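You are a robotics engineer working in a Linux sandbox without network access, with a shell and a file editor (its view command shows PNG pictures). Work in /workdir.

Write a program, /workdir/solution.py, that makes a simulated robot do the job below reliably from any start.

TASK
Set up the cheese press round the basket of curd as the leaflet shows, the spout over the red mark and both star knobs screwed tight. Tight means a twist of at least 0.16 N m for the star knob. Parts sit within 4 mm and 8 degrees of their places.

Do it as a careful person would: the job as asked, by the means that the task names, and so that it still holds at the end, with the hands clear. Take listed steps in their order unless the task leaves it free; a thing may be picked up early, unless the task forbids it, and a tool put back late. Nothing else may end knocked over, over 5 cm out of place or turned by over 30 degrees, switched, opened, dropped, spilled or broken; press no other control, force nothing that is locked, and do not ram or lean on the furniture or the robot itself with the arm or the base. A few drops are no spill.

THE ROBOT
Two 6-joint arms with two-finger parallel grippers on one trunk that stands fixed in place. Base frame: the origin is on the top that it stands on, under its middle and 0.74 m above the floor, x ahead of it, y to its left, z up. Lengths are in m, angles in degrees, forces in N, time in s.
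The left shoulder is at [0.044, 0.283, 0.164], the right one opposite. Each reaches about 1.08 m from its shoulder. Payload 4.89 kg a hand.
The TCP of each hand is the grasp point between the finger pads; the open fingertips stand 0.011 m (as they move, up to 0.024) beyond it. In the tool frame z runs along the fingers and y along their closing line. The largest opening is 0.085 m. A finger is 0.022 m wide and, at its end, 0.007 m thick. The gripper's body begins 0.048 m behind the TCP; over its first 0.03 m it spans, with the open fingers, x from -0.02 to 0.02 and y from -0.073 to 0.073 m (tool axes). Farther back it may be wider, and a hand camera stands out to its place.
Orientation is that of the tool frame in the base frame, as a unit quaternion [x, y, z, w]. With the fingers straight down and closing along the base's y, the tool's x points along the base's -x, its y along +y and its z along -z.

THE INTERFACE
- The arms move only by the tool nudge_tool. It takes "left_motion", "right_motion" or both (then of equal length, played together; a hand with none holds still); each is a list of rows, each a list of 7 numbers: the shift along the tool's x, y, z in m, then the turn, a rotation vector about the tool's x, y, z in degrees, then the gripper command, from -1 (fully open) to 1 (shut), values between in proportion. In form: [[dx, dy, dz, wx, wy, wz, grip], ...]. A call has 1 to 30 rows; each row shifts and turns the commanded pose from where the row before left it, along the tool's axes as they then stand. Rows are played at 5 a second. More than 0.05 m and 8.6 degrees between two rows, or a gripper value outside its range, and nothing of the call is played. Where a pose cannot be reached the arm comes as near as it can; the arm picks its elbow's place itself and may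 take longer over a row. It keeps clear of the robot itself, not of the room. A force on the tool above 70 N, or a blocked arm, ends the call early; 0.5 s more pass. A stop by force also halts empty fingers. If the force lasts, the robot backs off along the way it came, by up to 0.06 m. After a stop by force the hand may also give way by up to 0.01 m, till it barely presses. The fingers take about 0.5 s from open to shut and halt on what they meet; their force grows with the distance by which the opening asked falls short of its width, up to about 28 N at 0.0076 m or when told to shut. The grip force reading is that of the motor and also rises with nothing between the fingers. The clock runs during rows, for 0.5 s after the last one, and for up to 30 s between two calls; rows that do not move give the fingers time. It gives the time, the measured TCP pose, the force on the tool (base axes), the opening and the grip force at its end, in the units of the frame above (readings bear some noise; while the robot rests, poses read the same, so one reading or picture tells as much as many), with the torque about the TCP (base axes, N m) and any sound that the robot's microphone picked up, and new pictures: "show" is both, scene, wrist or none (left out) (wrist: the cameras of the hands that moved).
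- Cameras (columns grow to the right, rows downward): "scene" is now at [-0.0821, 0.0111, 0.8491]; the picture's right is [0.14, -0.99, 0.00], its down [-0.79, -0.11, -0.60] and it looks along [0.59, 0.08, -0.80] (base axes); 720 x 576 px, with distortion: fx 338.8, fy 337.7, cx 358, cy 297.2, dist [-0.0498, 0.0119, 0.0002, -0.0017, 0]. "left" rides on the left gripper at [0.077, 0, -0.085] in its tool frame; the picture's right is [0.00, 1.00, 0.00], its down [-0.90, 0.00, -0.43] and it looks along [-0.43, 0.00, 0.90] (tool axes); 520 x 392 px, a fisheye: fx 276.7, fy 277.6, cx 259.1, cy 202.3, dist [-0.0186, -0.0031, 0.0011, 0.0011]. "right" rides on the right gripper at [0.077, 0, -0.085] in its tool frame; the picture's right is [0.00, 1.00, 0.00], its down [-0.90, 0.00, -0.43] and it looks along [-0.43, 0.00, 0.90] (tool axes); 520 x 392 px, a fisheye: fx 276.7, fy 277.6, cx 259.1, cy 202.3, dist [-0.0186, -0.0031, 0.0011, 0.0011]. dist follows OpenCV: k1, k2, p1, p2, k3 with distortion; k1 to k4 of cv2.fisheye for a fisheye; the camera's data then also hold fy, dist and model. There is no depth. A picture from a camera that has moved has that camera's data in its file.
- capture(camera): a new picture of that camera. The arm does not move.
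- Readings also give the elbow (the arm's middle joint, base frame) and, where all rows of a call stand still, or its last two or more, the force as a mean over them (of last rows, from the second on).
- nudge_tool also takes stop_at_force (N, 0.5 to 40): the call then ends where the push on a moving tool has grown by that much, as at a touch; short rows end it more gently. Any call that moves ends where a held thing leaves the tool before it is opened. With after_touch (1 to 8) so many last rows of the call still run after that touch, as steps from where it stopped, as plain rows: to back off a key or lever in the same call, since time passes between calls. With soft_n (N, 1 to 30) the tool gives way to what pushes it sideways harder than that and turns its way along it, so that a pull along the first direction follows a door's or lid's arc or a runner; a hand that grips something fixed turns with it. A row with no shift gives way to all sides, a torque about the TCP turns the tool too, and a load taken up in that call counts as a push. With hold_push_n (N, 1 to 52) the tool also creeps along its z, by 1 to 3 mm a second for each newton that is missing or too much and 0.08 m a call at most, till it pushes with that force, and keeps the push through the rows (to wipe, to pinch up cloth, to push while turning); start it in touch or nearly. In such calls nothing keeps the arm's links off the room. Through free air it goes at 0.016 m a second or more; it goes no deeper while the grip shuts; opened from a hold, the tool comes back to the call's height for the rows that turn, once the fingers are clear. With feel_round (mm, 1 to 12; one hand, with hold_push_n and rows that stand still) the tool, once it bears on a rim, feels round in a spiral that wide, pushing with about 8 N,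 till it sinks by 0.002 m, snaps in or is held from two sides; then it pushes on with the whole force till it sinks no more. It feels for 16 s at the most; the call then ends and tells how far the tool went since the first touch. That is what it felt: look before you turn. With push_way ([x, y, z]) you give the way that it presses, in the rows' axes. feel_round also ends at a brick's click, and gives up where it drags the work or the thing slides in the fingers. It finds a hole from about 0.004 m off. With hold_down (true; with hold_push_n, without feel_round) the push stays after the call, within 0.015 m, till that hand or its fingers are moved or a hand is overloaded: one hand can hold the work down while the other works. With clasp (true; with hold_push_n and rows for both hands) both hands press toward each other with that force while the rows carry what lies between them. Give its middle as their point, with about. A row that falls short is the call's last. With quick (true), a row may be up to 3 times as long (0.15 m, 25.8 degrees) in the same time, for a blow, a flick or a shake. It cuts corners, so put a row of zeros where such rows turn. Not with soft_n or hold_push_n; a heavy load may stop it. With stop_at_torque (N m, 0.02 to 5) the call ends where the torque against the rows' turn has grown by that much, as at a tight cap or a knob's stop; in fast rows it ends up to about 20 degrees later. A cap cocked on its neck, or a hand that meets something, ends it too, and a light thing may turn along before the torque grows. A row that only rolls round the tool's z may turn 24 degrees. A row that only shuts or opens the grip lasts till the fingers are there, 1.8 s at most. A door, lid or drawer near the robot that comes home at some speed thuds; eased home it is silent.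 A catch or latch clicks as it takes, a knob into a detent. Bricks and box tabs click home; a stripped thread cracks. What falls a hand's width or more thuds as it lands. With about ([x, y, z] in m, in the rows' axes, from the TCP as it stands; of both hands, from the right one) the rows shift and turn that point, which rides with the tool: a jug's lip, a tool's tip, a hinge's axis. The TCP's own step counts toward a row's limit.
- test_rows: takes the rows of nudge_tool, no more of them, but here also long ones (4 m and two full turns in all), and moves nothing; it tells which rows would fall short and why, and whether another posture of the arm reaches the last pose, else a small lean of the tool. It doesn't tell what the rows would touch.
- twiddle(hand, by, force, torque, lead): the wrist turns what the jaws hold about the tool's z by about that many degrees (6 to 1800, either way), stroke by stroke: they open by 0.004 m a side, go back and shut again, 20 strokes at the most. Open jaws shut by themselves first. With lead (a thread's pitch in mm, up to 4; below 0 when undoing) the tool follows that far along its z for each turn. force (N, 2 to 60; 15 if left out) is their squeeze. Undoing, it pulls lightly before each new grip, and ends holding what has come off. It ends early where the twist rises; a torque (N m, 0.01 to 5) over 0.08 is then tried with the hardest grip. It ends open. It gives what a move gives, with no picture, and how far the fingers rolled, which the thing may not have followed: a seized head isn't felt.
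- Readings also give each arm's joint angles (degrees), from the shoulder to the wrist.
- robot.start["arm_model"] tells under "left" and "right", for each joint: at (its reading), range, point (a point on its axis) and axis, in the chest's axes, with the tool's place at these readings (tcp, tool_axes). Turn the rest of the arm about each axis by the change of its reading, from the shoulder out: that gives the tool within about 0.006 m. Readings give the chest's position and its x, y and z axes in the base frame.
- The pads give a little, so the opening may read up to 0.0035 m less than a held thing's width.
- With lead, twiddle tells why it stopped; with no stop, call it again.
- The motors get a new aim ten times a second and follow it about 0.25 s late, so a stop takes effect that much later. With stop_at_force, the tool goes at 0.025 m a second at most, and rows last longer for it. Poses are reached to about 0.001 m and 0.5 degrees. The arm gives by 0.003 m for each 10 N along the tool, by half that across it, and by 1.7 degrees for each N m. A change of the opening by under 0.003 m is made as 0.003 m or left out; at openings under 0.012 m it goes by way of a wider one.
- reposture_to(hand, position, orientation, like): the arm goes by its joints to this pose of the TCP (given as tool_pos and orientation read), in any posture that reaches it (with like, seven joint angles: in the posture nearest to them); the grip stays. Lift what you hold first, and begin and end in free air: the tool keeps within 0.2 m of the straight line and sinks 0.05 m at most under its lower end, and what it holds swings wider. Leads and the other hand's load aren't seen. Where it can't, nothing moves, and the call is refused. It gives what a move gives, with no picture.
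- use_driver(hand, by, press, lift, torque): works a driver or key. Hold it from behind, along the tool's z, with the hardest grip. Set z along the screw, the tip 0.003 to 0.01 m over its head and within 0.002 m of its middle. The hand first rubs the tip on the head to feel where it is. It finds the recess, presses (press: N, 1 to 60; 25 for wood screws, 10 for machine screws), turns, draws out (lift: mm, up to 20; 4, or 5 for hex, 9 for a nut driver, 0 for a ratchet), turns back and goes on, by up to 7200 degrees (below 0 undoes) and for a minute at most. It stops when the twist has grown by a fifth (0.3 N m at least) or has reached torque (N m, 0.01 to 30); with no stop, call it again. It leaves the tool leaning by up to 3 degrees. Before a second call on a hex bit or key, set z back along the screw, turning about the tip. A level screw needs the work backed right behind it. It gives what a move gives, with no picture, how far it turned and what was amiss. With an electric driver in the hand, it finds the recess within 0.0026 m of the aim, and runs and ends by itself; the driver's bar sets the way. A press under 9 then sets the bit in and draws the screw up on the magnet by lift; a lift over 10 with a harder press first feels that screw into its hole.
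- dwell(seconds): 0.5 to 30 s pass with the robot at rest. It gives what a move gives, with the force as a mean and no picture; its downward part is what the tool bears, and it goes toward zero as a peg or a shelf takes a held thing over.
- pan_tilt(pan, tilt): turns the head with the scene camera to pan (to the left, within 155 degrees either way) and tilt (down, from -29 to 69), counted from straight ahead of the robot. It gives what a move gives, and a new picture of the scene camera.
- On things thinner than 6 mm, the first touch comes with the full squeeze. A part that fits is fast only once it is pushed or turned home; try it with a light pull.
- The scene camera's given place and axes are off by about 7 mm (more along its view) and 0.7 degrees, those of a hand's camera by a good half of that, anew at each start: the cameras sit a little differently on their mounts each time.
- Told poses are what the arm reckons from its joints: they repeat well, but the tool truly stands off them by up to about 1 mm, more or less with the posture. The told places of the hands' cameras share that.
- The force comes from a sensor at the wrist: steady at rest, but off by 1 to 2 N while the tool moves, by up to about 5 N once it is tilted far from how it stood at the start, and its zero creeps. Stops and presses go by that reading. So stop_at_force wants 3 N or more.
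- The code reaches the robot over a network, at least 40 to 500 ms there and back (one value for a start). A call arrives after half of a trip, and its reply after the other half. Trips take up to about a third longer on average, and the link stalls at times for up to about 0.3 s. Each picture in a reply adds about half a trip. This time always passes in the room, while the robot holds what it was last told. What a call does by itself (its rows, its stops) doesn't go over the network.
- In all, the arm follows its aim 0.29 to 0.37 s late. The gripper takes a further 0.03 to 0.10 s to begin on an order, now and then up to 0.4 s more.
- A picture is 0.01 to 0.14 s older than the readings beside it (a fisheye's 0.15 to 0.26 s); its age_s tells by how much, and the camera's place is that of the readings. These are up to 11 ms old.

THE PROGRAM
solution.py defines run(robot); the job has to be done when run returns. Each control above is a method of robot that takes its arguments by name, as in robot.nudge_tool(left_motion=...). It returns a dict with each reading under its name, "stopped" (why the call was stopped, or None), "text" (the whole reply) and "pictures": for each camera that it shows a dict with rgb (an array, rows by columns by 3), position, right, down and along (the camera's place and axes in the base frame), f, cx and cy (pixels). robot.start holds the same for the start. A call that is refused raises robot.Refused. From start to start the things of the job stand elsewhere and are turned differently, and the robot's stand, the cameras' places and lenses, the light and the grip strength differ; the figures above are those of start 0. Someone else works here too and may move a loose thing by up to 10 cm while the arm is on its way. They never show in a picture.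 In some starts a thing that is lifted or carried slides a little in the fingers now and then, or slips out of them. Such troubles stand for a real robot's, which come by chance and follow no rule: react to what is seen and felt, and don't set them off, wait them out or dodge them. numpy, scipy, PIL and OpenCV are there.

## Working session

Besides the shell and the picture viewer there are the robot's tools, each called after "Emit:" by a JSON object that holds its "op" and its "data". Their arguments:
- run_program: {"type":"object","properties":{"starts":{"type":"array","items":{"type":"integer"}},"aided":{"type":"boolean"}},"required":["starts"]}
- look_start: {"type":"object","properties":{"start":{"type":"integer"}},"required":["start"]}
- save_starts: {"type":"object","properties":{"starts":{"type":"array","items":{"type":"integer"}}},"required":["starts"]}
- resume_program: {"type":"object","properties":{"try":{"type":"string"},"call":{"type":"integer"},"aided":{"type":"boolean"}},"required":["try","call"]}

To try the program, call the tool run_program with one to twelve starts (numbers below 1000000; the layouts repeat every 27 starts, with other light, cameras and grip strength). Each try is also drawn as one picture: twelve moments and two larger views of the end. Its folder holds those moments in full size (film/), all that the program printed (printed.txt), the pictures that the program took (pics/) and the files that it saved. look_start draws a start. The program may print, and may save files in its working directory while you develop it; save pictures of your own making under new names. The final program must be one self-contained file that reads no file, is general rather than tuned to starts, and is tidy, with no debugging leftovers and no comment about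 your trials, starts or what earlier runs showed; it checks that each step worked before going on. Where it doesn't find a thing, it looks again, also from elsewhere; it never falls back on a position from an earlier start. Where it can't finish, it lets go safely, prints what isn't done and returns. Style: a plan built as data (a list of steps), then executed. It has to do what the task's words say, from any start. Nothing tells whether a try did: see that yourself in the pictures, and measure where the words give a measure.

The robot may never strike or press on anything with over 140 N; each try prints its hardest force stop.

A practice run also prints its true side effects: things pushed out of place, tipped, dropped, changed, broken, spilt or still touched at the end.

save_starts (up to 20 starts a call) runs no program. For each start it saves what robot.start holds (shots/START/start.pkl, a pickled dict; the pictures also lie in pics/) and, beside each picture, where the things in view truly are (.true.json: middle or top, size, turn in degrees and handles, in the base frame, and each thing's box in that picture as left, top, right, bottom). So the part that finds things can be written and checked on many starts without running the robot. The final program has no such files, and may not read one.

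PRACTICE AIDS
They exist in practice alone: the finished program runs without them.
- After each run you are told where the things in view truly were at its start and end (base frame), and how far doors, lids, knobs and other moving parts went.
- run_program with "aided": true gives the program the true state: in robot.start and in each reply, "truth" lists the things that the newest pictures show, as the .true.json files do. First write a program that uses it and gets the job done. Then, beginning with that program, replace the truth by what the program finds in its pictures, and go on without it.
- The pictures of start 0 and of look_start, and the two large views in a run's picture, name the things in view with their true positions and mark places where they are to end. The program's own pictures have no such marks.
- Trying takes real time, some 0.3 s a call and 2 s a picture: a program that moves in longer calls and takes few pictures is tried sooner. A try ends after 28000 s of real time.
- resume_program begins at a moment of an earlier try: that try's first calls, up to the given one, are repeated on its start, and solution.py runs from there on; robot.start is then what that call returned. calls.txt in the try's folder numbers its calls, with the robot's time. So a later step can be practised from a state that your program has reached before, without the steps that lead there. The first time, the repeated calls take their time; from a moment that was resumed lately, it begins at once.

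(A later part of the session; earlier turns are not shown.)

```bash
cd /workdir; cat src/a_head.py src/g_steps.py
```

```text
"""Sets up the cheese press: pan, basket, disc, block, bar, two collars, two star knobs."""
from collections import Counter
from contextlib import suppress
from dataclasses import dataclass, replace
from functools import lru_cache
from itertools import islice, product, takewhile

import cv2
import numpy as np
from scipy.spatial.distance import cdist
from scipy.spatial.transform import Rotation

UP = np.array([0.0, 0.0, 1.0])


# ---------------------------------------------------------------- poses

def pose(x=0.0, y=0.0, z=0.0, yaw=0.0):
    """4 x 4 pose of an upright thing."""
    c, s = np.cos(np.radians(yaw)), np.sin(np.radians(yaw))
    return np.array([[c, -s, 0, x], [s, c, 0, y], [0, 0, 1, z], [0, 0, 0, 1.0]])


def twist(shift=(0, 0, 0), turn=(0, 0, 0)):
    """4 x 4 pose from a shift and a rotation vector in degrees."""
    result = np.eye(4)
    result[:3, :3] = cv2.Rodrigues(np.radians(np.asarray(turn, float)))[0]
    result[:3, 3] = shift
    return result


DOWN = twist(turn=(0, 180, 0))
inverse = np.linalg.inv


def apply(frame, points):
    return np.asarray(points) @ frame[:3, :3].T + frame[:3, 3]


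def shifted(frame, shift):
    result = frame.copy()
    result[:3, 3] += shift
    return result


def raised(frame, height):
    return shifted(frame, height * UP)


def at_height(frame, z):
    return raised(frame, z - frame[2, 3])


def yaw_of(frame):
    return np.degrees(np.arctan2(frame[1, 0], frame[0, 0]))


def tilt_of(frame):
    return np.degrees(np.arccos(np.clip(frame[2, 2], -1, 1)))


def upright(frame):
    return pose(*frame[:3, 3], yaw_of(frame))


def turn_between(a, b):
    return Rotation.from_matrix(a[:3, :3].T @ b[:3, :3]).as_rotvec(degrees=True)


def apart(a, b):
    """Level distance between two poses."""
    return float(np.hypot(*(a[:2, 3] - b[:2, 3])))


def wrap(angle, period=360.0):
    return (angle + period / 2) % period - period / 2


def line(start, end, step):
    """Poses from start to end in a straight line, one for each row of a move."""
    shift, turn = end[:3, 3] - start[:3, 3], turn_between(start, end)
    count = max(1, int(np.ceil(max(np.linalg.norm(shift) / step, np.linalg.norm(turn) / 8))))
    return [shifted(start @ twist(turn=turn * share), shift * share) for share in np.arange(1, count + 1) / count]


def in_rows(start, poses):
    """A finely spaced way, thinned out as far as the length of a row allows."""
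    kept = [start]
    for tool, following in zip(poses, poses[1:] + [None]):
        if following is None or len(line(kept[-1], following, 0.04)) > 1:
            kept += line(kept[-1], tool, 0.04)
    return kept[1:]


# ---------------------------------------------------------------- finding things

HEAD_TURNS = ((0, 55), (-35, 50), (35, 50), (0, 68), (-70, 55), (70, 55))


def find_press(bench):
    """Finds the press and the leaflet with the head camera, then measures them with a hand's."""
    for turn in (None,) + HEAD_TURNS:
        view = bench.head_view(bench.robot.pan_tilt(pan=turn[0], tilt=turn[1]) if turn else None)
        press = find(view, PRESS, (0.45, 0), 0.65, UNCALIBRATED)[0]
        leaflet = find(view, LEAFLET, press.frame[:2, 3], 0.5, UNCALIBRATED, 8)[0]
        if press.quality > PRESS.sure and leaflet.quality > 0.56:
            break
    else:
        raise Setback("the press and its leaflet are not to be seen")
    bench.press = Thing(PRESS, at_height(upright(press.frame), TABLE_TOP))
    bench.leaflet = bench.leaflet_home = Thing(LEAFLET, at_height(upright(leaflet.frame), TABLE_TOP))

    def ease(arm):
        fixed = np.vstack([HEAD_POST, bench.leaflet.balls(), folded(bench.other(arm).hand)])
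        return sum(room(arm.hand, tool, fixed, 0.04) > 0 for tool in bench.beat(arm, 0.1))

    calibrate(bench, max(bench.arms, key=ease))
    fit(PRESS, bench.press.frame, [view], 0.025, FIXED, calibrate=True)
    bench.leaflet.frame = at_height(upright(fit(LEAFLET, bench.leaflet.frame, [view], 0.025).frame), TABLE_TOP)


def calibrate(bench, arm):
    """Finds out how a hand's camera sits on its mount, from pictures of the press taken from all round."""
    if arm.calibrated:
        return
    views = []
    for x, z, roll in ((0, 0.27, 0), (0, 0.27, -90), (0.06, 0.35, -90), (0, 0.35, 0), (-0.06, 0.35, 90), (0, 0.27, 90)):
        goals = [within_reach(arm.hand, facing(arm.hand, apply(bench.press.frame, (x, y, 0)), z, roll)) for y in (0, -0.05)]
        if bench.reach(arm, *goals):
            views.append(arm.look())
    if len(views) < 3:
        raise Setback(f"the {arm.hand} hand cannot look at the press")
    arm.camera.mount = np.eye(4)
    seen = fit(PRESS, bench.seek_press(views[0], UNCALIBRATED), views, 0.012, calibrate=True,
               screens=np.vstack([bench.stacked(), bench.leaflet.balls()]))
    if seen.quality < 0.45:
        raise Setback(f"the {arm.hand} hand does not see the press clearly")
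    bench.press.frame, arm.calibrated = at_height(upright(seen.frame), TABLE_TOP), True


def look_at(bench, spot, rolls):
    """A hand's view of a spot, or None where no hand gets near it."""
    for arm in sorted(bench.arms, key=lambda arm: arm is not bench.working):
        goals = [goal for goal in bench.lookouts(arm, spot, rolls=rolls) if np.hypot(*(goal[:2, 3] - spot[:2])) < 0.2]
        if any(room(arm.hand, goal, bench.furniture()) > 0 for goal in goals):
            with suppress(Setback):
                calibrate(bench, arm)
                if bench.reach(arm, *goals):
                    return arm.look()
    return None


def find_parts(bench):
    """Looks for the missing parts: where they were last, beside the press, then all round it."""
    spots = list(apply(bench.press.frame, [(x, y, 0) for y in (0, 0.14, -0.14, -0.3, 0.3, 0.5) for x in (-0.27, 0.27, -0.45, 0.45, 0)]))
    if bench.clues:
        spots = bench.clues[::-1] + sorted(spots, key=lambda spot: np.linalg.norm(spot - bench.clues[-1]))
    bench.clues, thorough = [], bench.astray.issuperset(bench.missing())
    for spot in spots:
        views = []
        for rolls in ((0, 30, -30), (90, -90, 135, -135)):
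            if not bench.missing():
                return
            if view := look_at(bench, spot, rolls):
                views.append(view)
                bench.note_board(view, spot)
                bench.note_standing(view, spot)
        if len(views) == 2:
            bench.note_fallen(views, spot)
    if missing := bench.missing():
        bench.astray.update(missing)
        raise (Defeat if thorough else Setback)("no " + ", no ".join(shape.name for shape in missing) + " is to be seen")


# ---------------------------------------------------------------- the leaflet

PINCH_OPENING = 0.05
PEDESTAL = 0.1  # the radius that is kept clear round the foot of an arm
PULLS = 3       # in so many pulls at most the leaflet is slid from one stand to another


def off_the_robot(stand):
    """A stand for the leaflet, drawn forward a little if its foot would rub on an arm's pedestal."""
    pedestals = np.array([(*arm_base(hand)[:2], 0, PEDESTAL) for hand in SIDE])
    nearby = [stand @ pose(y=-distance) for distance in np.arange(0, 0.025, 0.003)]
    return next((frame for frame in nearby if room_between(Thing(LEAFLET, frame).balls(), pedestals) > 0), nearby[-1])


def next_pull(bench, start, goal):
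    """The arm, its pose in the leaflet's frame, and the stands toward the goal that one pull leads through; or None."""
    stands = [start] + [off_the_robot(stand) for stand in [start] + line(start, goal, 0.04)[:-1]] + [goal]
    around = [np.vstack([HEAD_POST, balls_of([bench.press] + bench.loose), bench.stacked(), Thing(LEAFLET, stand).balls()])
              for stand in stands]
    pulls = []
    for arm, x, pitch, flip in product(bench.arms, np.arange(-0.18, 0.19, 0.06), (0, -30, 30, -45, 45), (0, 180)):
        grasp = twist(LEAFLET_RIDGE + (x, 0, 0), (-30, 0, 0)) @ pose(yaw=flip) @ DOWN @ twist((0, 0, 0.002), (0, pitch, 0))
        spares = list(takewhile(lambda spare: spare > 0, (
            min(room(arm.hand, backed(stand @ grasp, back), np.vstack([balls, folded(bench.other(arm).hand)]), PINCH_OPENING)
                for back in (0, HOVER)) for stand, balls in zip(stands, around))))
        if len(spares) > 2:
            ease = min(*spares, 0.01) - 0.02 * abs(x) - 1e-4 * abs(pitch) + 0.01 * (arm is bench.working)
            pulls.append((len(spares) + ease, arm, grasp, stands[1:len(spares)]))
    return max(pulls, key=lambda pull: pull[0])[1:] if pulls else None


def can_slide(bench, start, goal):
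    for _ in range(PULLS):
        pull = next_pull(bench, start, goal)
        if pull is None:
            break
        start = pull[2][-1]
        if apart(start, goal) < 0.001:
            return True
    return False


def measure_leaflet(bench, arm):
    """Measures the leaflet anew; if it is not where it was, the arm makes way for the head to seek it."""
    seen = fit(LEAFLET, bench.leaflet.frame, [bench.head_view(), arm.look()], 0.015)
    if seen.quality < 0.45:
        bench.park(arm, np.vstack([bench.leaflet.balls(), bench.other(arm).balls()]))
        seen = find(bench.head_view(), LEAFLET, bench.leaflet.frame[:2, 3], 0.3, count=8)[0]
    if seen.quality < 0.45:
        raise Setback("the leaflet is not to be seen")
    bench.leaflet = Thing(LEAFLET, at_height(upright(seen.frame), TABLE_TOP))


def pull_leaflet(bench, arm, grasp, stands):
    """Pinches the leaflet by its top edge and slides it over the table."""
    arm.jaws(PINCH_OPENING)
    bench.travel(arm, backed(bench.leaflet.frame @ grasp, HOVER))
    measure_leaflet(bench, arm)
    bench.travel(arm, backed(bench.leaflet.frame @ grasp, HOVER))
    try:
        if arm.feel(bench.leaflet.frame @ grasp, step=0.005):
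            raise Setback("the fingers met the leaflet's edge")
        arm.jaws(0)
        if not 0.0005 < arm.gap < 0.012:
            raise Setback("the fingers missed the leaflet")
        tools = [arm.tool] + [stand @ grasp for stand in stands]
        arm.play([tool for leg in zip(tools, tools[1:]) for tool in line(*leg, 0.005)], stop_at_force=10)
        bench.leaflet = Thing(LEAFLET, at_height(upright(arm.tool @ inverse(grasp)), TABLE_TOP))
    finally:
        arm.jaws(PINCH_OPENING)
        arm.move(backed(arm.tool, HOVER))
    measure_leaflet(bench, arm)


def slide_leaflet(bench, goal):
    for pulls in range(PULLS + 2):
        if apart(bench.leaflet.frame, goal) < 0.016 and abs(wrap(yaw_of(bench.leaflet.frame) - yaw_of(goal))) < 8:
            return
        pull = pulls <= PULLS and next_pull(bench, bench.leaflet.frame, goal)
        if not pull:
            raise Setback("the leaflet cannot be brought to where it should stand")
        pull_leaflet(bench, *pull)


def make_room(bench):
    """Slides the leaflet toward the robot's middle, if it keeps an arm from a part or from its place."""
    def ease(leaflet):
        now, bench.leaflet = bench.leaflet, leaflet
        ways = [bench.best_way(shape, x, alone=True) for shape, x in bench.wanted if shape not in bench.missing()]
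        bench.leaflet = now
        return min((way.score if way else -1 for way in ways), default=0)

    if ease(bench.leaflet) > -1:
        return
    start = bench.leaflet.frame
    inward = np.sign(inverse(start)[0, 3])
    others = np.vstack([HEAD_POST, balls_of([bench.press] + bench.loose)])
    stands = []
    for distance in np.arange(0.04, 0.45, 0.04):
        leaflet = Thing(LEAFLET, off_the_robot(start @ pose(inward * distance)))
        if room_between(leaflet.balls(), others) < 0.01 or abs(inverse(leaflet.frame)[0, 3]) > max(0.1, abs(inverse(start)[0, 3])):
            break
        stands.append((ease(leaflet) - 0.02 * distance, leaflet.frame))
    goals = (frame for score, frame in sorted(stands, key=lambda stand: -stand[0])
             if score > -1 and can_slide(bench, start, frame) and can_slide(bench, frame, off_the_robot(start)))
    goal = next(goals, None)
    if goal is not None:
        slide_leaflet(bench, goal)


def return_leaflet(bench):
    if bench.leaflet is not bench.leaflet_home:
        slide_leaflet(bench, off_the_robot(bench.leaflet_home.frame))


# ---------------------------------------------------------------- taking a part

def choose(bench, shape, x):
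    """The way to bring a part to x on the press. One that has fallen or is hemmed in is first stood on a clearing."""
    for _ in range(4):
        find_parts(bench)
        things = [thing for thing in bench.loose if thing.shape is shape]
        way = bench.best_way(shape, x)
        if way is None and not all(thing.askew for thing in things):
            make_room(bench)
            way = bench.best_way(shape, x)
        detour = None if way and not bench.failed(way) else bench.rescue(things, PARTS[shape].stands)
        if way and (detour is None or detour.score < way.score):
            return way
        if detour is None:
            break
        try:
            take(bench, detour)
        finally:
            set_down(bench, detour)
    for thing in [thing for thing in bench.loose if thing.shape is shape]:
        bench.lose(thing)
    raise Setback(f"the {shape.name} cannot be reached")


def measure(bench, thing, views, error):
    """Measures a loose part anew, and makes sure that it is still where it was."""
    screens, guess = bench.round_about(thing), thing.frame
    shape, enough = (CLOSE_UP[thing.shape], 0.35) if error < 0.005 else (thing.shape, 0.55)
    if thing.askew:
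        shape, enough = FALLEN[thing.shape], 0.35
        seen = (fit_fallen(shape, guess, views, error, screens) if len(views) > 1
                else fit(shape, guess, views, error, STANDING, screens, middle_of(shape, guess)))
    else:
        if len(views) > 1:
            ray = apply(guess, (0, 0, thing.shape.rims[0][0, 2])) - views[0].frame[:3, 3]
            guesses = [shifted(guess, ray * (rest - guess[2, 3]) / ray[2]) for rest in (*shape.rests, guess[2, 3])]
            guess = max((fit(shape, guess, views, error, STANDING, screens) for guess in guesses),
                        key=lambda seen: seen.quality + 0.03 * any(abs(seen.frame[2, 3] - rest) < 0.0005 for rest in shape.rests)).frame
            free = fit(shape, guess, views, error, ANY_HEIGHT, screens).frame
            guess = free if abs(free[2, 3] - guess[2, 3]) > 0.003 else guess
        seen = fit(shape, guess, views, error, STANDING, screens)
        seen.frame = at_height(upright(seen.frame), guess[2, 3])
    moved = apart(middle_of(shape, seen.frame), middle_of(shape, guess))
    if seen.quality < enough or moved > 1.5 * error or not (seen.whole or error < 0.01):
        raise Setback(f"the {thing.shape.name} is not where it was")
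    thing.frame = seen.frame


def close_on(bench, way):
    """Brings open fingers down on a part and shuts them, or else backs off."""
    arm, thing = way.arm, way.thing
    try:
        arm.feel(way.tool, step=0.004)
        if np.linalg.norm(arm.tool[:3, 3] - way.tool[:3, 3]) > 0.004:
            raise Setback(f"the fingers did not get down to the {thing.shape.name}")
        if way.tilt is None:
            measure(bench, thing, [arm.look()], 0.002)
        arm.jaws(0)
        if arm.gap < 0.002 or abs(arm.gap - way.width) > (0.0025 if way.tilt is None else 0.0055):
            raise Setback(f"the fingers did not close well on the {thing.shape.name}")
    except Setback:
        arm.jaws(way.opening)
        arm.move(backed(arm.tool, HOVER))
        raise


def take(bench, way):
    """Comes down on a part, looking on the way, and lifts it."""
    arm, thing = way.arm, way.thing
    calibrate(bench, arm)
    arm.jaws(way.opening)
    try:
        bench.travel(arm, *(within_reach(arm.hand, backed(way.tool, back)) for back in (0.15, 0.11, 0.2)),
                     *bench.lookouts(arm, thing.frame[:3, 3]))
        views = [arm.look()]
        bench.check_loose(views[0])
        if thing not in bench.loose:
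            raise Setback(f"the {thing.shape.name} is not where it was")
        measure(bench, thing, views, 0.01)
        bench.travel(arm, backed(way.tool, HOVER))
        measure(bench, thing, views + [arm.look()], 0.006)
        if min(room(arm.hand, backed(way.tool, back), bench.round_about(thing), way.opening) for back in (0, HOVER)) < -0.006:
            raise Cramped(f"there is no room to take the {thing.shape.name}")
        arm.move(backed(way.tool, HOVER - 0.01))
        close_on(bench, way)
    except Setback as setback:
        bench.failures.append((arm, way.tool))
        if thing in bench.loose and not isinstance(setback, Cramped):
            bench.lose(thing)
        raise
    along = apply(inverse(arm.tool), way.tool[:3, 3]) * (1, 0, 1)
    way.taken = twist(along) @ inverse(way.grasp)
    arm.held = Thing(thing.shape, way.taken)
    bench.loose.remove(thing)
    arm.move(backed(arm.tool, HOVER), 0.008)


def set_down(bench, way):
    """Lets go of what a hand holds, on a clearing or where it was. If it has slipped out, it is sought where it was taken from."""
    arm, shape = way.arm, way.thing.shape
    if arm.held is None:
        return
    for _ in range(3):
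        with suppress(Setback):
            if arm.holds():
                arm.held.frame = way.taken
                bench.travel(arm, *(raised(tool, HOVER) for tool in [*way.stands, way.tool, *bench.stands(way)[:12]]))
            break
    if arm.holds():
        arm.feel(raised(arm.tool, -0.012 - FALLEN[shape].foot(arm.tool @ arm.held.frame)), step=0.003)
        arm.jaws(way.opening)
    bench.lose(way.thing)
    bench.clues.append((arm.tool @ arm.held.frame)[:3, 3])
    arm.held = None
    arm.move(backed(arm.tool, HOVER))


# ---------------------------------------------------------------- putting a part in its place

PADS = twist((0, 0, 0.014))     # where the pads bear on a part, in the tool frame


def sight_in(bench, way, views):
    """Measures the press, and how the part sits in the fingers: as it was taken, slid down, or tipped."""
    arm, part = way.arm, PARTS[way.thing.shape]
    if not arm.holds():
        raise Setback(f"the {part.shape.name} slipped out of the fingers")
    pads = arm.tool @ PADS

    def turned(*turn):
        return pads @ twist(turn=turn) @ inverse(PADS) @ way.taken

    def fitted(guesses, play, error=0.002):
        sightings = [fit(CLOSE_UP[part.shape], guess, views[-1:], error, play, pivot=pads) for guess in guesses]
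        return max(sightings, key=lambda seen: seen.quality - (seen.frame[2, 3] > taken[2, 3] + 0.006))

    # A part that was taken with a lean may keep some of it, and then holds the fingers farther apart.
    taken = turned(-np.sign(way.lean) * np.clip(4400 * (arm.gap - way.width), 0, 0.85 * abs(way.lean)), 0, 0)
    seen = fitted([raised(taken, -drop) for drop in (0, 0.004, 0.008, 0.012)], SLIDING)
    if abs(seen.frame[2, 3] - taken[2, 3]) < 0.0018:
        seen = fitted([taken], GRIPPED)
    if part.wide:
        guesses = [raised(turned(0, pitch, 0), -drop) for pitch, drop in product((-6, 0, 6), (0, 0.006))]
        tipped = fitted([seen.frame, arm.tool @ arm.held.frame] + guesses, TIPPING, 0.006)
        if tipped.quality > seen.quality + 0.06 and tipped.frame[2, 3] < taken[2, 3] + 0.006:
            seen = tipped
    if seen.quality < 0.3:
        raise Setback(f"the {part.shape.name} is not to be seen in the fingers")
    arm.held.frame = inverse(arm.tool) @ seen.frame
    views[-1].screens = np.vstack([views[-1].screens, moved_balls(arm.tool, arm.load) + (0, 0, 0, 0.003)])
    bench.refit_press(views)


def misses(part):
    """Where to try a part that does not go in: rings round the place where it should."""
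    return [(0.0, 0.0)] * 2 + [part.slack * reach * np.array([np.cos(angle), np.sin(angle)])
                               for reach, count in ((1.3, 6), (2.6, 12)) for angle in np.arange(count) * 2 * np.pi / count]


def insert(bench, way, x):
    """Carries the held part over its place and lowers it by feel till it sits there."""
    arm, part = way.arm, PARTS[way.thing.shape]

    def tool_for(z, miss=(0, 0), spin=0):
        seat = bench.seat_of(part.shape, x) @ pose(*miss, 0, way.spin + spin)
        return at_height(bench.press.frame @ seat, z) @ inverse(arm.held.frame)

    def foot():
        return (arm.tool @ arm.held.frame)[2, 3]

    for miss in misses(part):
        side = -90 * np.sign(roll_of(arm.hand, tool_for(OVER_RODS)))
        bench.travel(arm, *(tool_for(OVER_RODS + 0.02, spin=spin) for spin in (side, side / 2, 0)), tool_for(OVER_RODS))
        views = [arm.look()]
        sight_in(bench, way, views)
        bench.travel(arm, tool_for(OVER_RODS))
        clear = arm.tool[2, 3] + 0.01
        try:
            if arm.feel(tool_for(part.entry + 0.008), force=6, step=0.005):
                raise Setback(f"the {part.shape.name} met something over its place")
            sight_in(bench, way, views + [arm.look()])
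            arm.settle(tool_for(part.entry + 0.004, miss), 0.6 * part.slack)
            arm.feel(tool_for(part.seat - part.overtravel, miss))
            if part.seat + 0.002 < foot() < part.entry - 0.008:
                arm.feel(tool_for(part.seat - part.overtravel, miss), force=8)
            if foot() < part.seat + part.leeway and (part.shape is not KNOB or foot() > part.seat - part.leeway and start_thread(arm)):
                return
        except Setback:
            arm.move(at_height(arm.tool, clear), 0.01)
            raise
        arm.move(at_height(arm.tool, clear), 0.01)
    raise Setback(f"the {part.shape.name} does not go in")


def start_thread(arm):
    """Turns a knob that bears on its rod under a light push, and tells whether it then holds against a pull."""
    knob, roll = upright(arm.tool @ arm.held.frame), roll_of(arm.hand, arm.tool)
    turned = [knob @ pose(yaw=-angle) @ inverse(arm.held.frame) for angle in np.arange(8, roll + 160, 8)]
    arm.play(turned, hold_push_n=4)
    arm.rest()
    height = arm.tool[2, 3]
    if arm.feel(raised(arm.tool, 0.007), force=5, step=0.001) and arm.tool[2, 3] < height + 0.0055:
        arm.move(at_height(arm.tool, height + 0.001))
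        return True
    arm.move(raised(arm.tool, 0.004))
    arm.follow([at_height(tool, arm.tool[2, 3]) for tool in turned[::-1]])
    return False


def check_seat(bench, arm, part, expected):
    """Looks whether a part sits where it was put, and gives its frame on the press."""
    for turn in (0, 60, -60):
        with suppress(Setback):
            if turn:
                bench.reach(arm, raised(arm.tool @ pose(yaw=turn), 0.02))
        view = arm.look()
        with suppress(Setback):
            bench.refit_press([view], Thing(part.shape, expected))
        seen = fit(part.seated, bench.press.frame @ expected, [view], 0.003, screens=bench.press.balls())
        frame = upright(inverse(bench.press.frame) @ seen.frame)
        askew = len(part.spins) < 3 and abs(wrap(yaw_of(frame) - yaw_of(expected))) > 5
        if seen.quality > 0.5 and seen.whole and apart(frame, expected) < part.stray and not askew:
            return frame
    bench.loose.append(Thing(part.shape, bench.press.frame @ (frame if seen.quality > 0.5 else expected)))
    raise Setback(f"the {part.shape.name} does not sit in its place")


def put(bench, shape, x):
    """Takes a part of that shape and puts it at x on the press."""
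    way = choose(bench, shape, x)
    arm, part = way.arm, PARTS[shape]
    try:
        take(bench, way)
        insert(bench, way, x)
    except Setback:
        set_down(bench, way)
        raise
    seat = bench.seat_of(shape, x) @ pose(yaw=way.spin)
    arm.held = None
    arm.jaws(part.opening)
    arm.play(line(arm.tool, at_height(arm.tool, max(arm.tool[2, 3] + 0.04, 0.235)), 0.012))
    bench.stack.append(Thing(shape, seat if shape is KNOB else check_seat(bench, arm, part, seat)))
    bench.wanted.remove((shape, x))
    bench.failures.clear()


# ---------------------------------------------------------------- the star knobs

THREAD_LEAD = 1.5       # mm a turn
SNUG = 0.07             # N m, at which a knob has come down on its collar
TIGHT = 0.24            # N m, well over the 0.16 asked for
KNOB_TRAVEL = 0.009


def straddle(bench, x):
    """Brings open fingers down beside two flats of the knob on a rod."""
    knob = next(thing for thing in bench.stack if thing.shape is KNOB and thing.frame[0, 3] * x > 0)
    part = PARTS[KNOB]

    def grasps(arm):
        return sorted((bench.press.frame @ knob.frame @ grasp for grasp in part.grasps), key=lambda tool: abs(roll_of(arm.hand, tool)))

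    arm = max(bench.arms, key=lambda arm: (room(arm.hand, grasps(arm)[0], bench.leaflet.balls()) > 0, arm is bench.working))
    calibrate(bench, arm)
    arm.jaws(part.opening)
    bench.travel(arm, *(backed(tool, HOVER) for tool in grasps(arm)))
    view = arm.look()
    bench.refit_press([view])
    seen = max((fit(CLOSE_UP[KNOB], bench.press.frame @ pose(x, 0, knob.frame[2, 3], yaw), [view], 0.004) for yaw in KNOB.turns),
               key=lambda seen: seen.quality)
    if seen.quality > 0.45:
        knob.frame = upright(inverse(bench.press.frame) @ seen.frame)
    arm.move(backed(grasps(arm)[0], HOVER - 0.01))
    if arm.feel(backed(grasps(arm)[0], -0.001), step=0.004):
        arm.move(backed(arm.tool, HOVER))
        raise Setback("the fingers met the star knob's top")
    return arm, knob


def screw_down(bench, x):
    """Runs a knob down its rod till the twist rises."""
    arm, knob = straddle(bench, x)
    for _ in range(6):
        arm.read(bench.robot.twiddle(hand=arm.hand, by=900, lead=THREAD_LEAD, torque=SNUG, force=10))
        reason, travel = arm.reply["stopped"] or "", ROD_TOP + PARTS[KNOB].grasps[0][2, 3] - arm.tool[2, 3]
        if reason and ("twist" not in reason or travel > KNOB_TRAVEL / 3):
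            break
    knob.frame = at_height(knob.frame, ROD_TOP - min(travel, KNOB_TRAVEL))
    arm.jaws(PARTS[KNOB].opening)
    arm.move(backed(arm.tool, HOVER))
    if "twist" not in reason:
        raise Setback(f"the star knob did not run down ({reason or 'its twist did not rise'})")


def tighten(bench, x):
    """Turns a knob in small steps till the wrist feels that it is tight."""
    arm, _ = straddle(bench, x)
    arm.rest()
    zero = arm.moment[2]
    arm.jaws(0)
    gripped = abs(arm.gap - PARTS[KNOB].width) < 0.004
    for _ in range(40 * gripped):
        arm.rest()
        if arm.moment[2] - zero > TIGHT:
            break
        arm.play([arm.tool @ pose(yaw=2)])
    twisted = arm.moment[2] - zero
    arm.jaws(PARTS[KNOB].opening)
    arm.move(backed(arm.tool, HOVER))
    if not gripped or twisted < TIGHT:
        screw_down(bench, x)
        raise Setback("the star knob is not tight")


def withdraw(bench):
    """Takes the hand that worked last away from the press."""
    if bench.working and not bench.working.held:
        bench.park(bench.working, np.vstack([bench.press.balls(), bench.other(bench.working).balls()]))


# ---------------------------------------------------------------- the plan

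@dataclass
class Step:
    aim: str
    action: object
    arguments: tuple = ()
    tries: int = 3
    always: bool = False    # tidying up, which is done even when the job cannot be finished


PLAN = [
    Step("find the press", find_press),
    Step("find the parts", find_parts),
    Step("make room for the arms", make_room),
    Step("whey pan into the recess, its spout over the red mark", put, (PAN, 0), 12),
    Step("curd basket onto the pan", put, (BASKET, 0), 12),
    Step("pressing disc into the basket", put, (DISC, 0), 12),
    Step("pressing block over the disc's peg", put, (BLOCK, 0), 12),
    Step("cross bar over both rods", put, (BAR, 0), 12),
    *(Step(f"{nth} thrust collar onto its rod", put, (COLLAR, x), 12) for nth, x in zip(("first", "second"), RODS)),
    *(Step(f"{nth} star knob onto its rod", put, (KNOB, x), 12) for nth, x in zip(("first", "second"), RODS)),
    *(Step(f"{nth} star knob screwed down", screw_down, (x,), 5) for nth, x in zip(("first", "second"), RODS)),
    *(Step(f"{nth} star knob tight", tighten, (x,), 6) for nth, x in zip(("first", "second"), RODS)),
    Step("leaflet back in its place", return_leaflet, always=True),
    Step("hands clear", withdraw, always=True),
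]


def carry_out(bench, step):
    """Tries a step till it has worked, and tells whether it did."""
    for _ in range(step.tries):
        try:
            step.action(bench, *step.arguments)
            return True
        except (Setback, bench.robot.Refused) as setback:
            print(f"{step.aim}: {setback}")
            if isinstance(setback, Defeat):
                break
    return False


def run(robot):
    bench = Bench(robot, [step.arguments for step in PLAN if step.action is put])
    undone = []
    for step in PLAN:
        if (undone and not step.always) or not carry_out(bench, step):
            undone.append(step.aim)
    print("Not done: " + "; ".join(undone) if undone else "The press is set up.")
```

```bash
cd /workdir; cat src/e_arm.py src/f_bench.py
```

```text
# ---------------------------------------------------------------- driving an arm

class Setback(Exception):
    """Something did not go as it should."""


class Cramped(Setback):
    """There is no room for a move."""


class Defeat(Setback):
    """Something failed in such a way that another try is of no use."""


class Arm:
    """One arm with its latest readings. Every move starts from the measured pose."""

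    def __init__(self, robot, hand):
        self.robot, self.hand = robot, hand
        self.camera = Camera(robot.start["pictures"][hand])
        self.calibrated = False
        self.held = None            # the thing in its fingers, with its frame counted from the tool's
        self.read(robot.start)
        self.eye = apply(inverse(self.tool), robot.start["pictures"][hand]["position"])
        self.grip = float(np.clip(1 - 2 * self.gap / WIDE_OPEN, -1, 1))

    def read(self, reply):
        self.reply = reply
        self.tool = twist(reply[f"{self.hand}_tool_pos"])
        self.tool[:3, :3] = Rotation.from_quat(reply[f"{self.hand}_orientation"]).as_matrix()
        self.joints = np.delete(reply[f"{self.hand}_joint angles"], 2)
        self.gap = reply[f"{self.hand}_finger_gap"]
        self.force = np.array(reply[f"{self.hand}_wrist_force"])
        self.moment = np.array(reply[f"{self.hand}_moment"])

    @property
    def load(self):
        return self.held.balls() if self.held else NO_BALLS

    def holds(self):
        return self.held is not None and self.gap > 0.002

    def elbow_up(self):
        """Whether the arm stands in the posture that joints_for reckons with."""
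        ahead, _ = arm_axes(self.hand, -SIDE[self.hand] * np.radians(self.joints[0]))
        return self.joints[2] > 0 and ahead @ (self.tool[:3, 3] - arm_base(self.hand)) > 0

    def balls(self):
        return np.vstack([arm_balls(self.hand, self.joints),
                          moved_balls(self.tool, np.vstack([hand_balls(round(self.gap, 3)), self.load]))])

    def play(self, poses, **options):
        """Goes through the poses, one a row, and tells whether nothing stopped it."""
        rows = [[*map(float, apply(inverse(a), b[:3, 3])), *map(float, turn_between(a, b)), self.grip]
                for a, b in zip([self.tool] + poses, poses)]
        for first in range(0, len(rows), 30):
            self.read(self.robot.nudge_tool(**{f"{self.hand}_motion": rows[first:first + 30]}, **options))
            if self.reply["stopped"]:
                return False
        return True

    def follow(self, poses):
        """Goes through free air, and makes sure that it arrives."""
        arrived = self.play(poses)
        if not arrived or np.linalg.norm(self.tool[:3, 3] - poses[-1][:3, 3]) > 0.012:
            raise Setback(f"the {self.hand} arm did not arrive ({self.reply['stopped'] or 'it fell short'})")

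    def refold(self, goal):
        """Goes to a pose by its joints, elbow up, and tells whether it could."""
        try:
            self.read(self.robot.reposture_to(
                hand=self.hand, position=goal[:3, 3].tolist(), orientation=Rotation.from_matrix(goal[:3, :3]).as_quat().tolist(),
                like=np.insert(joints_for(self.hand, goal), 2, 0).tolist()))
        except self.robot.Refused:
            return False
        return self.elbow_up()

    def move(self, goal, step=0.02):
        self.follow(line(self.tool, goal, step))

    def settle(self, goal, within):
        """Moves to the goal, and makes up for what is missing."""
        for _ in range(4):
            self.move(goal, 0.015)
            if apart(self.tool, goal) < within and np.abs(turn_between(self.tool, goal)).max() < 0.4:
                break

    def feel(self, goal, force=4.0, step=0.002):
        """Moves gently toward the goal, and tells whether it touched something on the way."""
        return not self.play(line(self.tool, goal, step), stop_at_force=force)

    def rest(self, rows=3, **options):
        return self.play([self.tool] * rows, **options)

    def jaws(self, gap):
        self.grip = float(np.clip(1 - 2 * gap / WIDE_OPEN, -1, 1))
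        self.rest(1)

    def look(self):
        self.rest(1, show="wrist")
        fingers = moved_balls(self.tool, hand_balls(round(self.gap, 3), camera=False)) + (0, 0, 0, 0.002)
        return View(self.camera, {**self.reply["pictures"][self.hand], "position": apply(self.tool, self.eye)}, fingers)


# ---------------------------------------------------------------- what stands where, and the ways between

HOVER = 0.045           # how far a hand stands back before it takes something
OVER_RODS = 0.215       # the height of a carried part's foot over the press
LOOKOUT = 0.28          # the height of a hand that looks about
BULGES = [(swing, lean, -lean, 0, 0, 0) for lean in (0, 15) for swing in (0, -15, 15)]    # detours, in joint angles
STEEPEST = 62           # how far from upright a hand may be near the table


@dataclass(eq=False)
class Thing:
    shape: Shape
    frame: np.ndarray

    def balls(self):
        return moved_balls(self.frame, self.shape.balls)

    @property
    def askew(self):
        return tilt_of(self.frame) > 1


@dataclass
class Way:
    """How to take a loose part and put it in its place."""
    thing: Thing
    arm: Arm
    grasp: np.ndarray
    width: float
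    opening: float
    lean: float = 0.0
    swivel: float = 0.0         # how far round a round part the grasp is taken
    spin: float = 0.0           # the part's yaw on the press
    tilt: float = None          # the part's tilt when it is let go, if it is only brought to a clearing
    stands: list = ()           # the tool poses at which it may be let go there
    score: float = 0.0
    taken: np.ndarray = None    # the part's frame, counted from the tool's, when the fingers closed

    @property
    def tool(self):
        return self.thing.frame @ pose(yaw=self.swivel) @ self.grasp @ twist(turn=(self.lean, 0, 0))


def backed(tool, distance):
    return tool @ twist((0, 0, -distance))


def balls_of(things):
    return np.vstack([NO_BALLS] + [thing.balls() for thing in things if thing])


def folded(hand):
    """The room that a parked arm takes, however it is turned."""
    return rod_of_balls(arm_base(hand), arm_base(hand) + 0.6 * UP, 0.23, 7)


def facing(hand, point, z, roll=0.0):
    """The fingers straight down over a point, the wrist rolled that far from its middle."""
    x, y = np.subtract(point[:2], arm_base(hand)[:2])
    heading = np.arctan2(y, x) + SIDE[hand] * np.arcsin(min(1.0, WRIST_OFFSET / np.hypot(x, y)))
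    return pose(point[0], point[1], z, np.degrees(heading) + roll) @ DOWN


def roll_of(hand, tool):
    return wrap(yaw_of(tool @ DOWN) - yaw_of(facing(hand, tool[:2, 3], 0) @ DOWN))


def within_reach(hand, tool, least=0.0):
    """The pose, drawn toward the arm's base as far as it takes to reach it with a bent elbow, or out to least from it."""
    inward = (arm_base(hand) - tool[:3, 3]) * (1, 1, 0)
    if np.linalg.norm(inward) < least:
        return shifted(tool, inward * (1 - least / np.linalg.norm(inward)))
    for distance in np.arange(0, np.linalg.norm(inward) - 0.55, 0.006):
        nearer = shifted(tool, inward * distance / np.linalg.norm(inward))
        joints = joints_for(hand, nearer)
        if joints is not None and joints[2] > 22:
            return nearer
    return tool


def swept(hand, poses):
    """Balls that fill the room which an arm takes at any of the poses."""
    postures = [joints for tool in poses if (joints := joints_for(hand, tool)) is not None]
    return np.vstack([whole_arm(hand, joints) for joints in postures])


def room(hand, tool, obstacles, gap=WIDE_OPEN, load=NO_BALLS):
    """The room to spare round an arm at a tool pose; below 0 where it cannot be there."""
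    joints = joints_for(hand, tool)
    if joints is None:
        return -1.0
    links = arm_balls(hand, joints)
    gripper = moved_balls(tool, np.vstack([hand_balls(round(gap, 3)), load]))
    return min(room_between(links, obstacles) - 0.008, room_between(gripper, obstacles) - 0.002,
               room_between(gripper, links[:SHOULDER_BALLS]) - 0.015)


def room_by_ground(hand, tool, ground, obstacles, gap, load=NO_BALLS):
    """The room to spare at a tool pose near the ground, and a step back from it; below 0 where the arm cannot be there."""
    joints = joints_for(hand, tool)
    if joints is None or tilt_of(tool @ DOWN) > STEEPEST:
        return -1.0
    balls = np.vstack([arm_balls(hand, joints), moved_balls(tool, hand_balls(gap))])
    if np.any(balls[:, 2] - balls[:, 3] < np.where(balls[:, 3] < 0.01, ground + 0.0005, max(ground, BOARD_TOP))):
        return -1.0
    return min(room(hand, tool, obstacles, gap, load), room(hand, backed(tool, HOVER), obstacles, gap, load), 0.02)


class Bench:
    """What the robot knows of its workplace."""

    def __init__(self, robot, wanted):
        self.robot = robot
        self.arms = [Arm(robot, hand) for hand in SIDE]
        self.head = Camera(robot.start["pictures"]["scene"])
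        self.working = None         # the arm for which the other has made way
        self.press = self.leaflet = self.leaflet_home = None
        self.wanted = wanted        # shape and x on the press of the parts still to be put
        self.loose = []             # parts that have been seen and are not yet on the press
        self.stack = []             # parts on the press, with frames counted from the press's
        self.boards = []            # on which the parts are laid out
        self.clearings = []         # level places, where parts stood at first
        self.astray = set()         # the shapes of parts that have gone missing, and so may lie anyhow
        self.clues = []             # where to look for them first
        self.failures = []          # the arms and tool poses with which taking a part has failed

    def other(self, arm):
        return self.arms[1 - self.arms.index(arm)]

    def stacked(self):
        return moved_balls(self.press.frame, balls_of(self.stack))

    def furniture(self):
        """What is in an arm's way everywhere."""
        return np.vstack([HEAD_POST, balls_of([self.press, self.leaflet])])

    def obstacles(self, but=None):
        return np.vstack([self.furniture(), self.stacked(), balls_of(thing for thing in self.loose if thing is not but)])

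    def round_about(self, thing):
        """What is in the way of taking a part. The boards count if it lies lower than they are."""
        low = FALLEN[thing.shape].foot(thing.frame) < BOARD_TOP - 0.005
        return np.vstack([self.obstacles(but=thing), balls_of(self.boards if low else [])])

    def ground(self, frame):
        """The height of the press, a board or the table under a pose."""
        for thing, top in [(self.press, PRESS_TOP)] + [(board, BOARD_TOP) for board in self.boards]:
            if np.all(np.abs((inverse(thing.frame) @ frame)[:2, 3]) < thing.shape.points(np.eye(4)).max(axis=0)[:2]):
                return top
        return TABLE_TOP

    def seat_of(self, shape, x):
        """A part's place in the press's frame: on a rod, or in line with the part below it."""
        middle = self.stack[-1].frame[:2, 3] if shape in (BASKET, DISC, BLOCK) and self.stack else (x, 0)
        return pose(*middle, PARTS[shape].seat)

    # ------------------------------------------------------------ moving about

    def route(self, arm, goal, alone=False):
        """Poses that lead clear of everything to the goal, or None. Alone, the other arm does not count."""
        obstacles = np.vstack([self.obstacles(), NO_BALLS if alone else self.other(arm).balls() + (0, 0, 0, 0.015)])

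        def spare(tool):
            return room(arm.hand, tool, obstacles, arm.gap, arm.load)

        start, least = arm.tool, spare(goal)
        if least < 0 or not arm.elbow_up():
            return None
        near, low = apart(start, goal) < 0.12, apart(start, goal) < 0.26 and max(start[2, 3], goal[2, 3]) < 0.14
        heights = [0.0] * near + [0.14] * int(low) + [0.26, 0.31, 0.37, 0.45]
        for margin, radius, height, bulge in product((0.015, 0.003), (0, 0.32), heights, BULGES):
            if height < 0.2 and any(bulge):
                continue
            rise, drop = (within_reach(arm.hand, at_height(end, max(height, end[2, 3])), radius) for end in (start, goal))
            first, last = (joints_for(arm.hand, tool) for tool in (rise, drop))
            if first is None or last is None:
                continue
            middle = (first + last) / 2 + bulge
            across = sweep(arm.hand, first, middle) + sweep(arm.hand, middle, last)
            poses = line(start, rise, 0.03) + across + line(drop, goal, 0.03)
            needed = max(-0.5, min(margin, spare(start) - 0.003, least - 0.003))
            lowest = min(rise[2, 3], drop[2, 3], LOOKOUT) - 0.01
            if all(tool[2, 3] > lowest for tool in across) and all(spare(tool) > needed for tool in poses):
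                return in_rows(start, poses)
        return None

    def reach(self, arm, *goals):
        """Goes to the first of the goals to which there is a clear way, and tells whether there was one."""
        self.take_turn(arm)
        poses = next(filter(None, (self.route(arm, goal) for goal in goals)), None)
        if poses:
            arm.follow(poses)
        return bool(poses)

    def travel(self, arm, *goals):
        """Goes to the first of the goals to which there is a clear way, if need be after the other arm has left it."""
        if self.reach(arm, *goals):
            return
        poses = next(filter(None, (self.route(arm, goal, alone=True) for goal in goals)), None)
        if poses:
            self.park(self.other(arm), swept(arm.hand, poses))
        if not self.reach(arm, *goals):
            raise Cramped(f"the {arm.hand} arm finds no clear way")

    def beat(self, arm, z):
        """Tool poses along the press and the boards beside it."""
        return [facing(arm.hand, spot, z) for spot in apply(self.press.frame, [(x, 0, 0) for x in np.arange(-0.4, 0.41, 0.05)])]

    def take_turn(self, arm):
        """Has the other arm make way."""
        if self.working is not arm:
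            beat = [within_reach(arm.hand, tool) for z in (0.05, 0.3) for tool in self.beat(arm, z)[::2]]
            if self.other(arm).elbow_up():
                self.park(self.other(arm), swept(arm.hand, beat))
            if not arm.elbow_up():
                self.park(arm, self.other(arm).balls())
            self.working = arm

    def park(self, arm, busy):
        """Folds an arm up high, away from the balls busy and from where the leaflet stands or has to go."""
        base, spots = arm_base(arm.hand), []
        now = np.degrees(np.arctan2(*(arm.tool[:3, 3] - base)[1::-1]))
        stands = np.vstack([self.furniture(), balls_of([self.leaflet_home])])
        for swing, radius, z in product(range(-100, 101, 10), (0.3, 0.4), (0.45, 0.6)):
            tool = facing(arm.hand, apply(pose(*base, now + swing), (radius, 0, 0)), z)
            joints = joints_for(arm.hand, tool)
            if joints is not None and abs(joints[0]) < 75:
                clear = min(room_between(whole_arm(arm.hand, joints), busy) / 0.15,
                            room(arm.hand, tool, stands) / 0.025, 1.0)
                spots.append((clear - 0.001 * abs(swing) - 0.1 * (z - radius), tool))
        for _, tool in sorted(spots, key=lambda spot: -spot[0]):
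            if poses := self.route(arm, tool):
                return arm.follow(poses)
            if not arm.elbow_up() and self.may_refold(arm, tool) and arm.refold(tool):
                return

    def may_refold(self, arm, goal):
        """Whether an arm meets nothing while its joints turn evenly to the elbow-up posture for the goal."""
        obstacles = np.vstack([self.obstacles(), self.other(arm).balls()])
        return all(room_between(whole_arm(arm.hand, joints), obstacles) > 0
                   for joints in np.linspace(arm.joints, joints_for(arm.hand, goal), 40))

    def lookouts(self, arm, point, z=LOOKOUT, rolls=(0, 45, -45, 90, -90)):
        """Poses from which a hand's camera sees a point: over it, else nearer to the press."""
        return [within_reach(arm.hand, facing(arm.hand, (1 - share) * point[:2] + share * self.press.frame[:2, 3], z, roll))
                for share in (0, 0.25, 0.5, 0.75) for roll in rolls]

    # ------------------------------------------------------------ choosing a hand and a grasp

    def failed(self, way):
        """How often a grasp has failed. One that closes the same way but comes from elsewhere counts half."""
        tool = way.tool
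        return sum(1 if tool[:3, 2] @ failure[:3, 2] > 0.95 else 0.5 for arm, failure in self.failures
                   if arm is way.arm and apart(tool, failure) < 0.025 and abs(tool[:3, 1] @ failure[:3, 1]) > 0.8)

    def merit(self, way):
        """Favours the arm that is at work, a part that lies high up on the press, and a grasp that has not failed."""
        return 0.015 * (way.arm is self.working) + 0.05 * (way.thing.frame[2, 3] > 0.1) - 0.045 * self.failed(way)

    def best_way(self, shape, x, alone=False):
        """The roomiest way to bring a standing part to x on the press, or None. Alone, the other parts do not count."""
        part, target = PARTS[shape], self.press.frame @ self.seat_of(shape, x)
        rods = moved_balls(self.press.frame, PRESS.balls[PRESS.balls[:, 2] > 0.05]) if part.entry < ROD_TOP else NO_BALLS
        round_seat = np.vstack([HEAD_POST, balls_of([self.leaflet]), rods])

        @lru_cache(maxsize=None)
        def at_seat(hand, rounded):
            tool = target @ np.reshape(rounded, (4, 4))
            spare = min(room(hand, raised(tool, lift), round_seat, part.opening) for lift in (0, OVER_RODS - part.seat))
            return min(spare, 0.02) - 2e-5 * abs(roll_of(hand, tool) - part.roll) * (spare > 0)

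        ways = []
        for thing, arm in product((thing for thing in self.loose if thing.shape is shape and not thing.askew), self.arms):
            round_thing = np.vstack([self.furniture() if alone else self.round_about(thing), folded(self.other(arm).hand)])
            for grasp in part.grasps:
                for lean in part.leans:
                    way = Way(thing, arm, grasp, part.width, part.opening, lean)
                    spare = min(room(arm.hand, backed(way.tool, back), round_thing, part.opening) for back in (0, HOVER))
                    if spare > 0:
                        seat, way.spin = max((at_seat(arm.hand, tuple((pose(yaw=spin) @ grasp).round(5).flat)), spin)
                                             for spin in part.spins)
                        way.score = (min(spare, 0.02) + seat - 0.001 * tilt_of(way.tool @ DOWN) - 1e-5 * abs(roll_of(arm.hand, way.tool))
                                     + (0 if alone else self.merit(way)))
                        if seat > 0:
                            ways.append(way)
                        break
        return max(ways, key=lambda way: way.score, default=None)

    def stands(self, way):
        """Tool poses that set a part down on a clearing, the best first."""
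        arm, thing, grasp, opening = way.arm, way.thing, way.grasp, way.opening
        over_origin = FALLEN[thing.shape].lying(way.tilt or 0) @ grasp
        if tilt_of(over_origin @ DOWN) > STEEPEST or np.min(moved_balls(over_origin, hand_balls(opening)) @ (0, 0, 1, -1)) < -0.002:
            return []
        around = np.vstack([self.obstacles(but=thing), folded(self.other(arm).hand)])
        load, stands = moved_balls(inverse(grasp), thing.shape.balls), []
        for clearing, yaw in product(self.clearings, range(0, 360, 30)):
            tool = pose(*clearing.frame[:3, 3], yaw) @ over_origin
            spare = room_by_ground(arm.hand, tool, TABLE_TOP, around, opening, load)
            if spare > 0 and joints_for(arm.hand, at_height(tool, LOOKOUT)) is not None:
                stands.append((spare + 0.01 * (clearing.shape is thing.shape) - 2e-5 * abs(roll_of(arm.hand, tool)), tool))
        return [tool for _, tool in sorted(stands, key=lambda stand: -stand[0])]

    def rescue(self, things, tilts):
        """The best way to take one of the things however it lies, and let it go on a clearing at one of the tilts; or None."""
        @lru_cache(maxsize=None)
        def can_be_stood_up(thing, landing):
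            now, thing.frame = thing.frame, np.reshape(landing, (4, 4))
            way, thing.frame = self.rescue([thing], tilts[:-1]), now
            return way is not None

        ways = []
        for thing, arm in product(things, self.arms):
            part, ground = PARTS[thing.shape], FALLEN[thing.shape].foot(thing.frame)
            around = np.vstack([self.round_about(thing) - (0, 0, 0, 0.002), folded(self.other(arm).hand)])
            level = np.degrees(np.arctan2(-thing.frame[2, 0], thing.frame[2, 1]))
            spins = level + np.arange(0, 360, 15) if part.round else np.subtract(part.spins, part.spins[0])
            for spin, (grasp, width, opening), tilt in product(spins, HOLDS[thing.shape], tilts):
                way = Way(thing, arm, grasp, width, opening, swivel=spin, tilt=tilt)
                pitches = np.array([tilt_of(way.tool @ DOWN), tilt_of(twist(turn=(tilt, 0, 0)) @ grasp @ DOWN)])
                if pitches.max() < STEEPEST and (spare := room_by_ground(arm.hand, way.tool, ground, around, opening)) > 0:
                    way.score = (spare + self.merit(way) - 3e-6 * pitches @ pitches - 0.055 * (tilt % 180 > 0)
                                 - 0.03 * abs(way.tool[2, 1]) - 2e-5 * abs(roll_of(arm.hand, way.tool)))
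                    ways.append(way)
        for way in sorted(ways, key=lambda way: -way.score):
            useful = (tool for tool in self.stands(way)
                      if way.tilt != 90 or can_be_stood_up(way.thing, tuple((tool @ inverse(way.grasp)).round(5).flat)))
            way.stands = list(islice(useful, 4))
            if way.stands:
                return way
        return None

    # ------------------------------------------------------------ keeping track of things

    def head_view(self, reply=None):
        picture = (reply or self.robot.capture(camera="scene"))["pictures"]["scene"]
        return View(self.head, picture, np.vstack([arm.balls() for arm in self.arms]))

    def seek_press(self, view, play=STANDING):
        """The press near where it was, and turned much as it was: the pan may hide its mark."""
        frame = at_height(upright(find(view, PRESS, self.press.frame[:2, 3], 0.13, play)[0].frame), TABLE_TOP)
        return frame @ pose(yaw=180 * (frame[:3, 0] @ self.press.frame[:3, 0] < 0))

    def refit_press(self, views, newest=None):
        """Measures the press anew, for it may have been nudged."""
        def fitted(frame, views):
            on_press = moved_balls(frame, balls_of(self.stack + [newest]))
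            return fit(PRESS, frame, views, 0.005, screens=np.vstack([on_press, self.leaflet.balls()]))

        seen = fitted(self.press.frame, views)
        if seen.quality < 0.5:
            seen = max(seen, fitted(self.seek_press(views[-1]), views[-1:]), key=lambda seen: seen.quality)
        if seen.quality < 0.42:
            raise Setback("the press is not to be seen")
        self.press.frame = at_height(upright(seen.frame), TABLE_TOP)

    def missing(self):
        return Counter(shape for shape, _ in self.wanted) - Counter(thing.shape for thing in self.loose)

    def lose(self, thing):
        if thing in self.loose:
            self.loose.remove(thing)
        self.astray.add(thing.shape)
        self.clues.append(thing.frame[:3, 3])

    def check_loose(self, view):
        """Strikes off the standing parts that are gone."""
        for thing in [thing for thing in self.loose if not thing.askew]:
            seen = fit(thing.shape, thing.frame, [view], 0.008, screens=self.obstacles(but=thing))
            if seen.shown > 0.7 and (seen.quality < 0.35 or apart(seen.frame, thing.frame) > 0.015):
                self.lose(thing)

    def note_board(self, view, middle):
        seen = find(view, BOARD, middle, 0.21)[0]
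        if seen.quality > BOARD.sure and seen.shown > 0.7 and all(apart(seen.frame, board.frame) > 0.2 for board in self.boards):
            self.boards.append(Thing(BOARD, seen.frame))

    def note_standing(self, view, middle):
        """Looks round a point for the parts that have not been seen yet."""
        found = [(seen.quality, Thing(shape, upright(seen.frame))) for shape in self.missing() if shape not in self.astray
                 for seen in find(view, shape, middle, 0.21) if seen.quality > shape.sure and seen.shown > 0.6 and seen.whole]
        for _, new in sorted(found, key=lambda item: -item[0]):
            if new.shape in self.missing() and room_between(new.balls(), self.obstacles()) > -0.008:
                self.loose.append(new)
                self.clearings += [replace(new)] * (new.shape is not BAR)

    def note_fallen(self, views, middle):
        """Looks round a point for the parts that have gone astray."""
        for shape in [shape for shape in self.missing().elements() if shape in self.astray]:
            model, known = FALLEN[shape], np.vstack([self.stacked(), balls_of([self.leaflet] + self.loose)])
            for seen in find_fallen(views, model, middle, known, self.ground):
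                heart = np.append(middle_of(model, seen.frame)[:3, 3], 0)[None]
                if seen.quality > model.sure and room_between(heart, self.obstacles()) > 0:
                    self.loose.append(Thing(shape, seen.frame))
                    break
```

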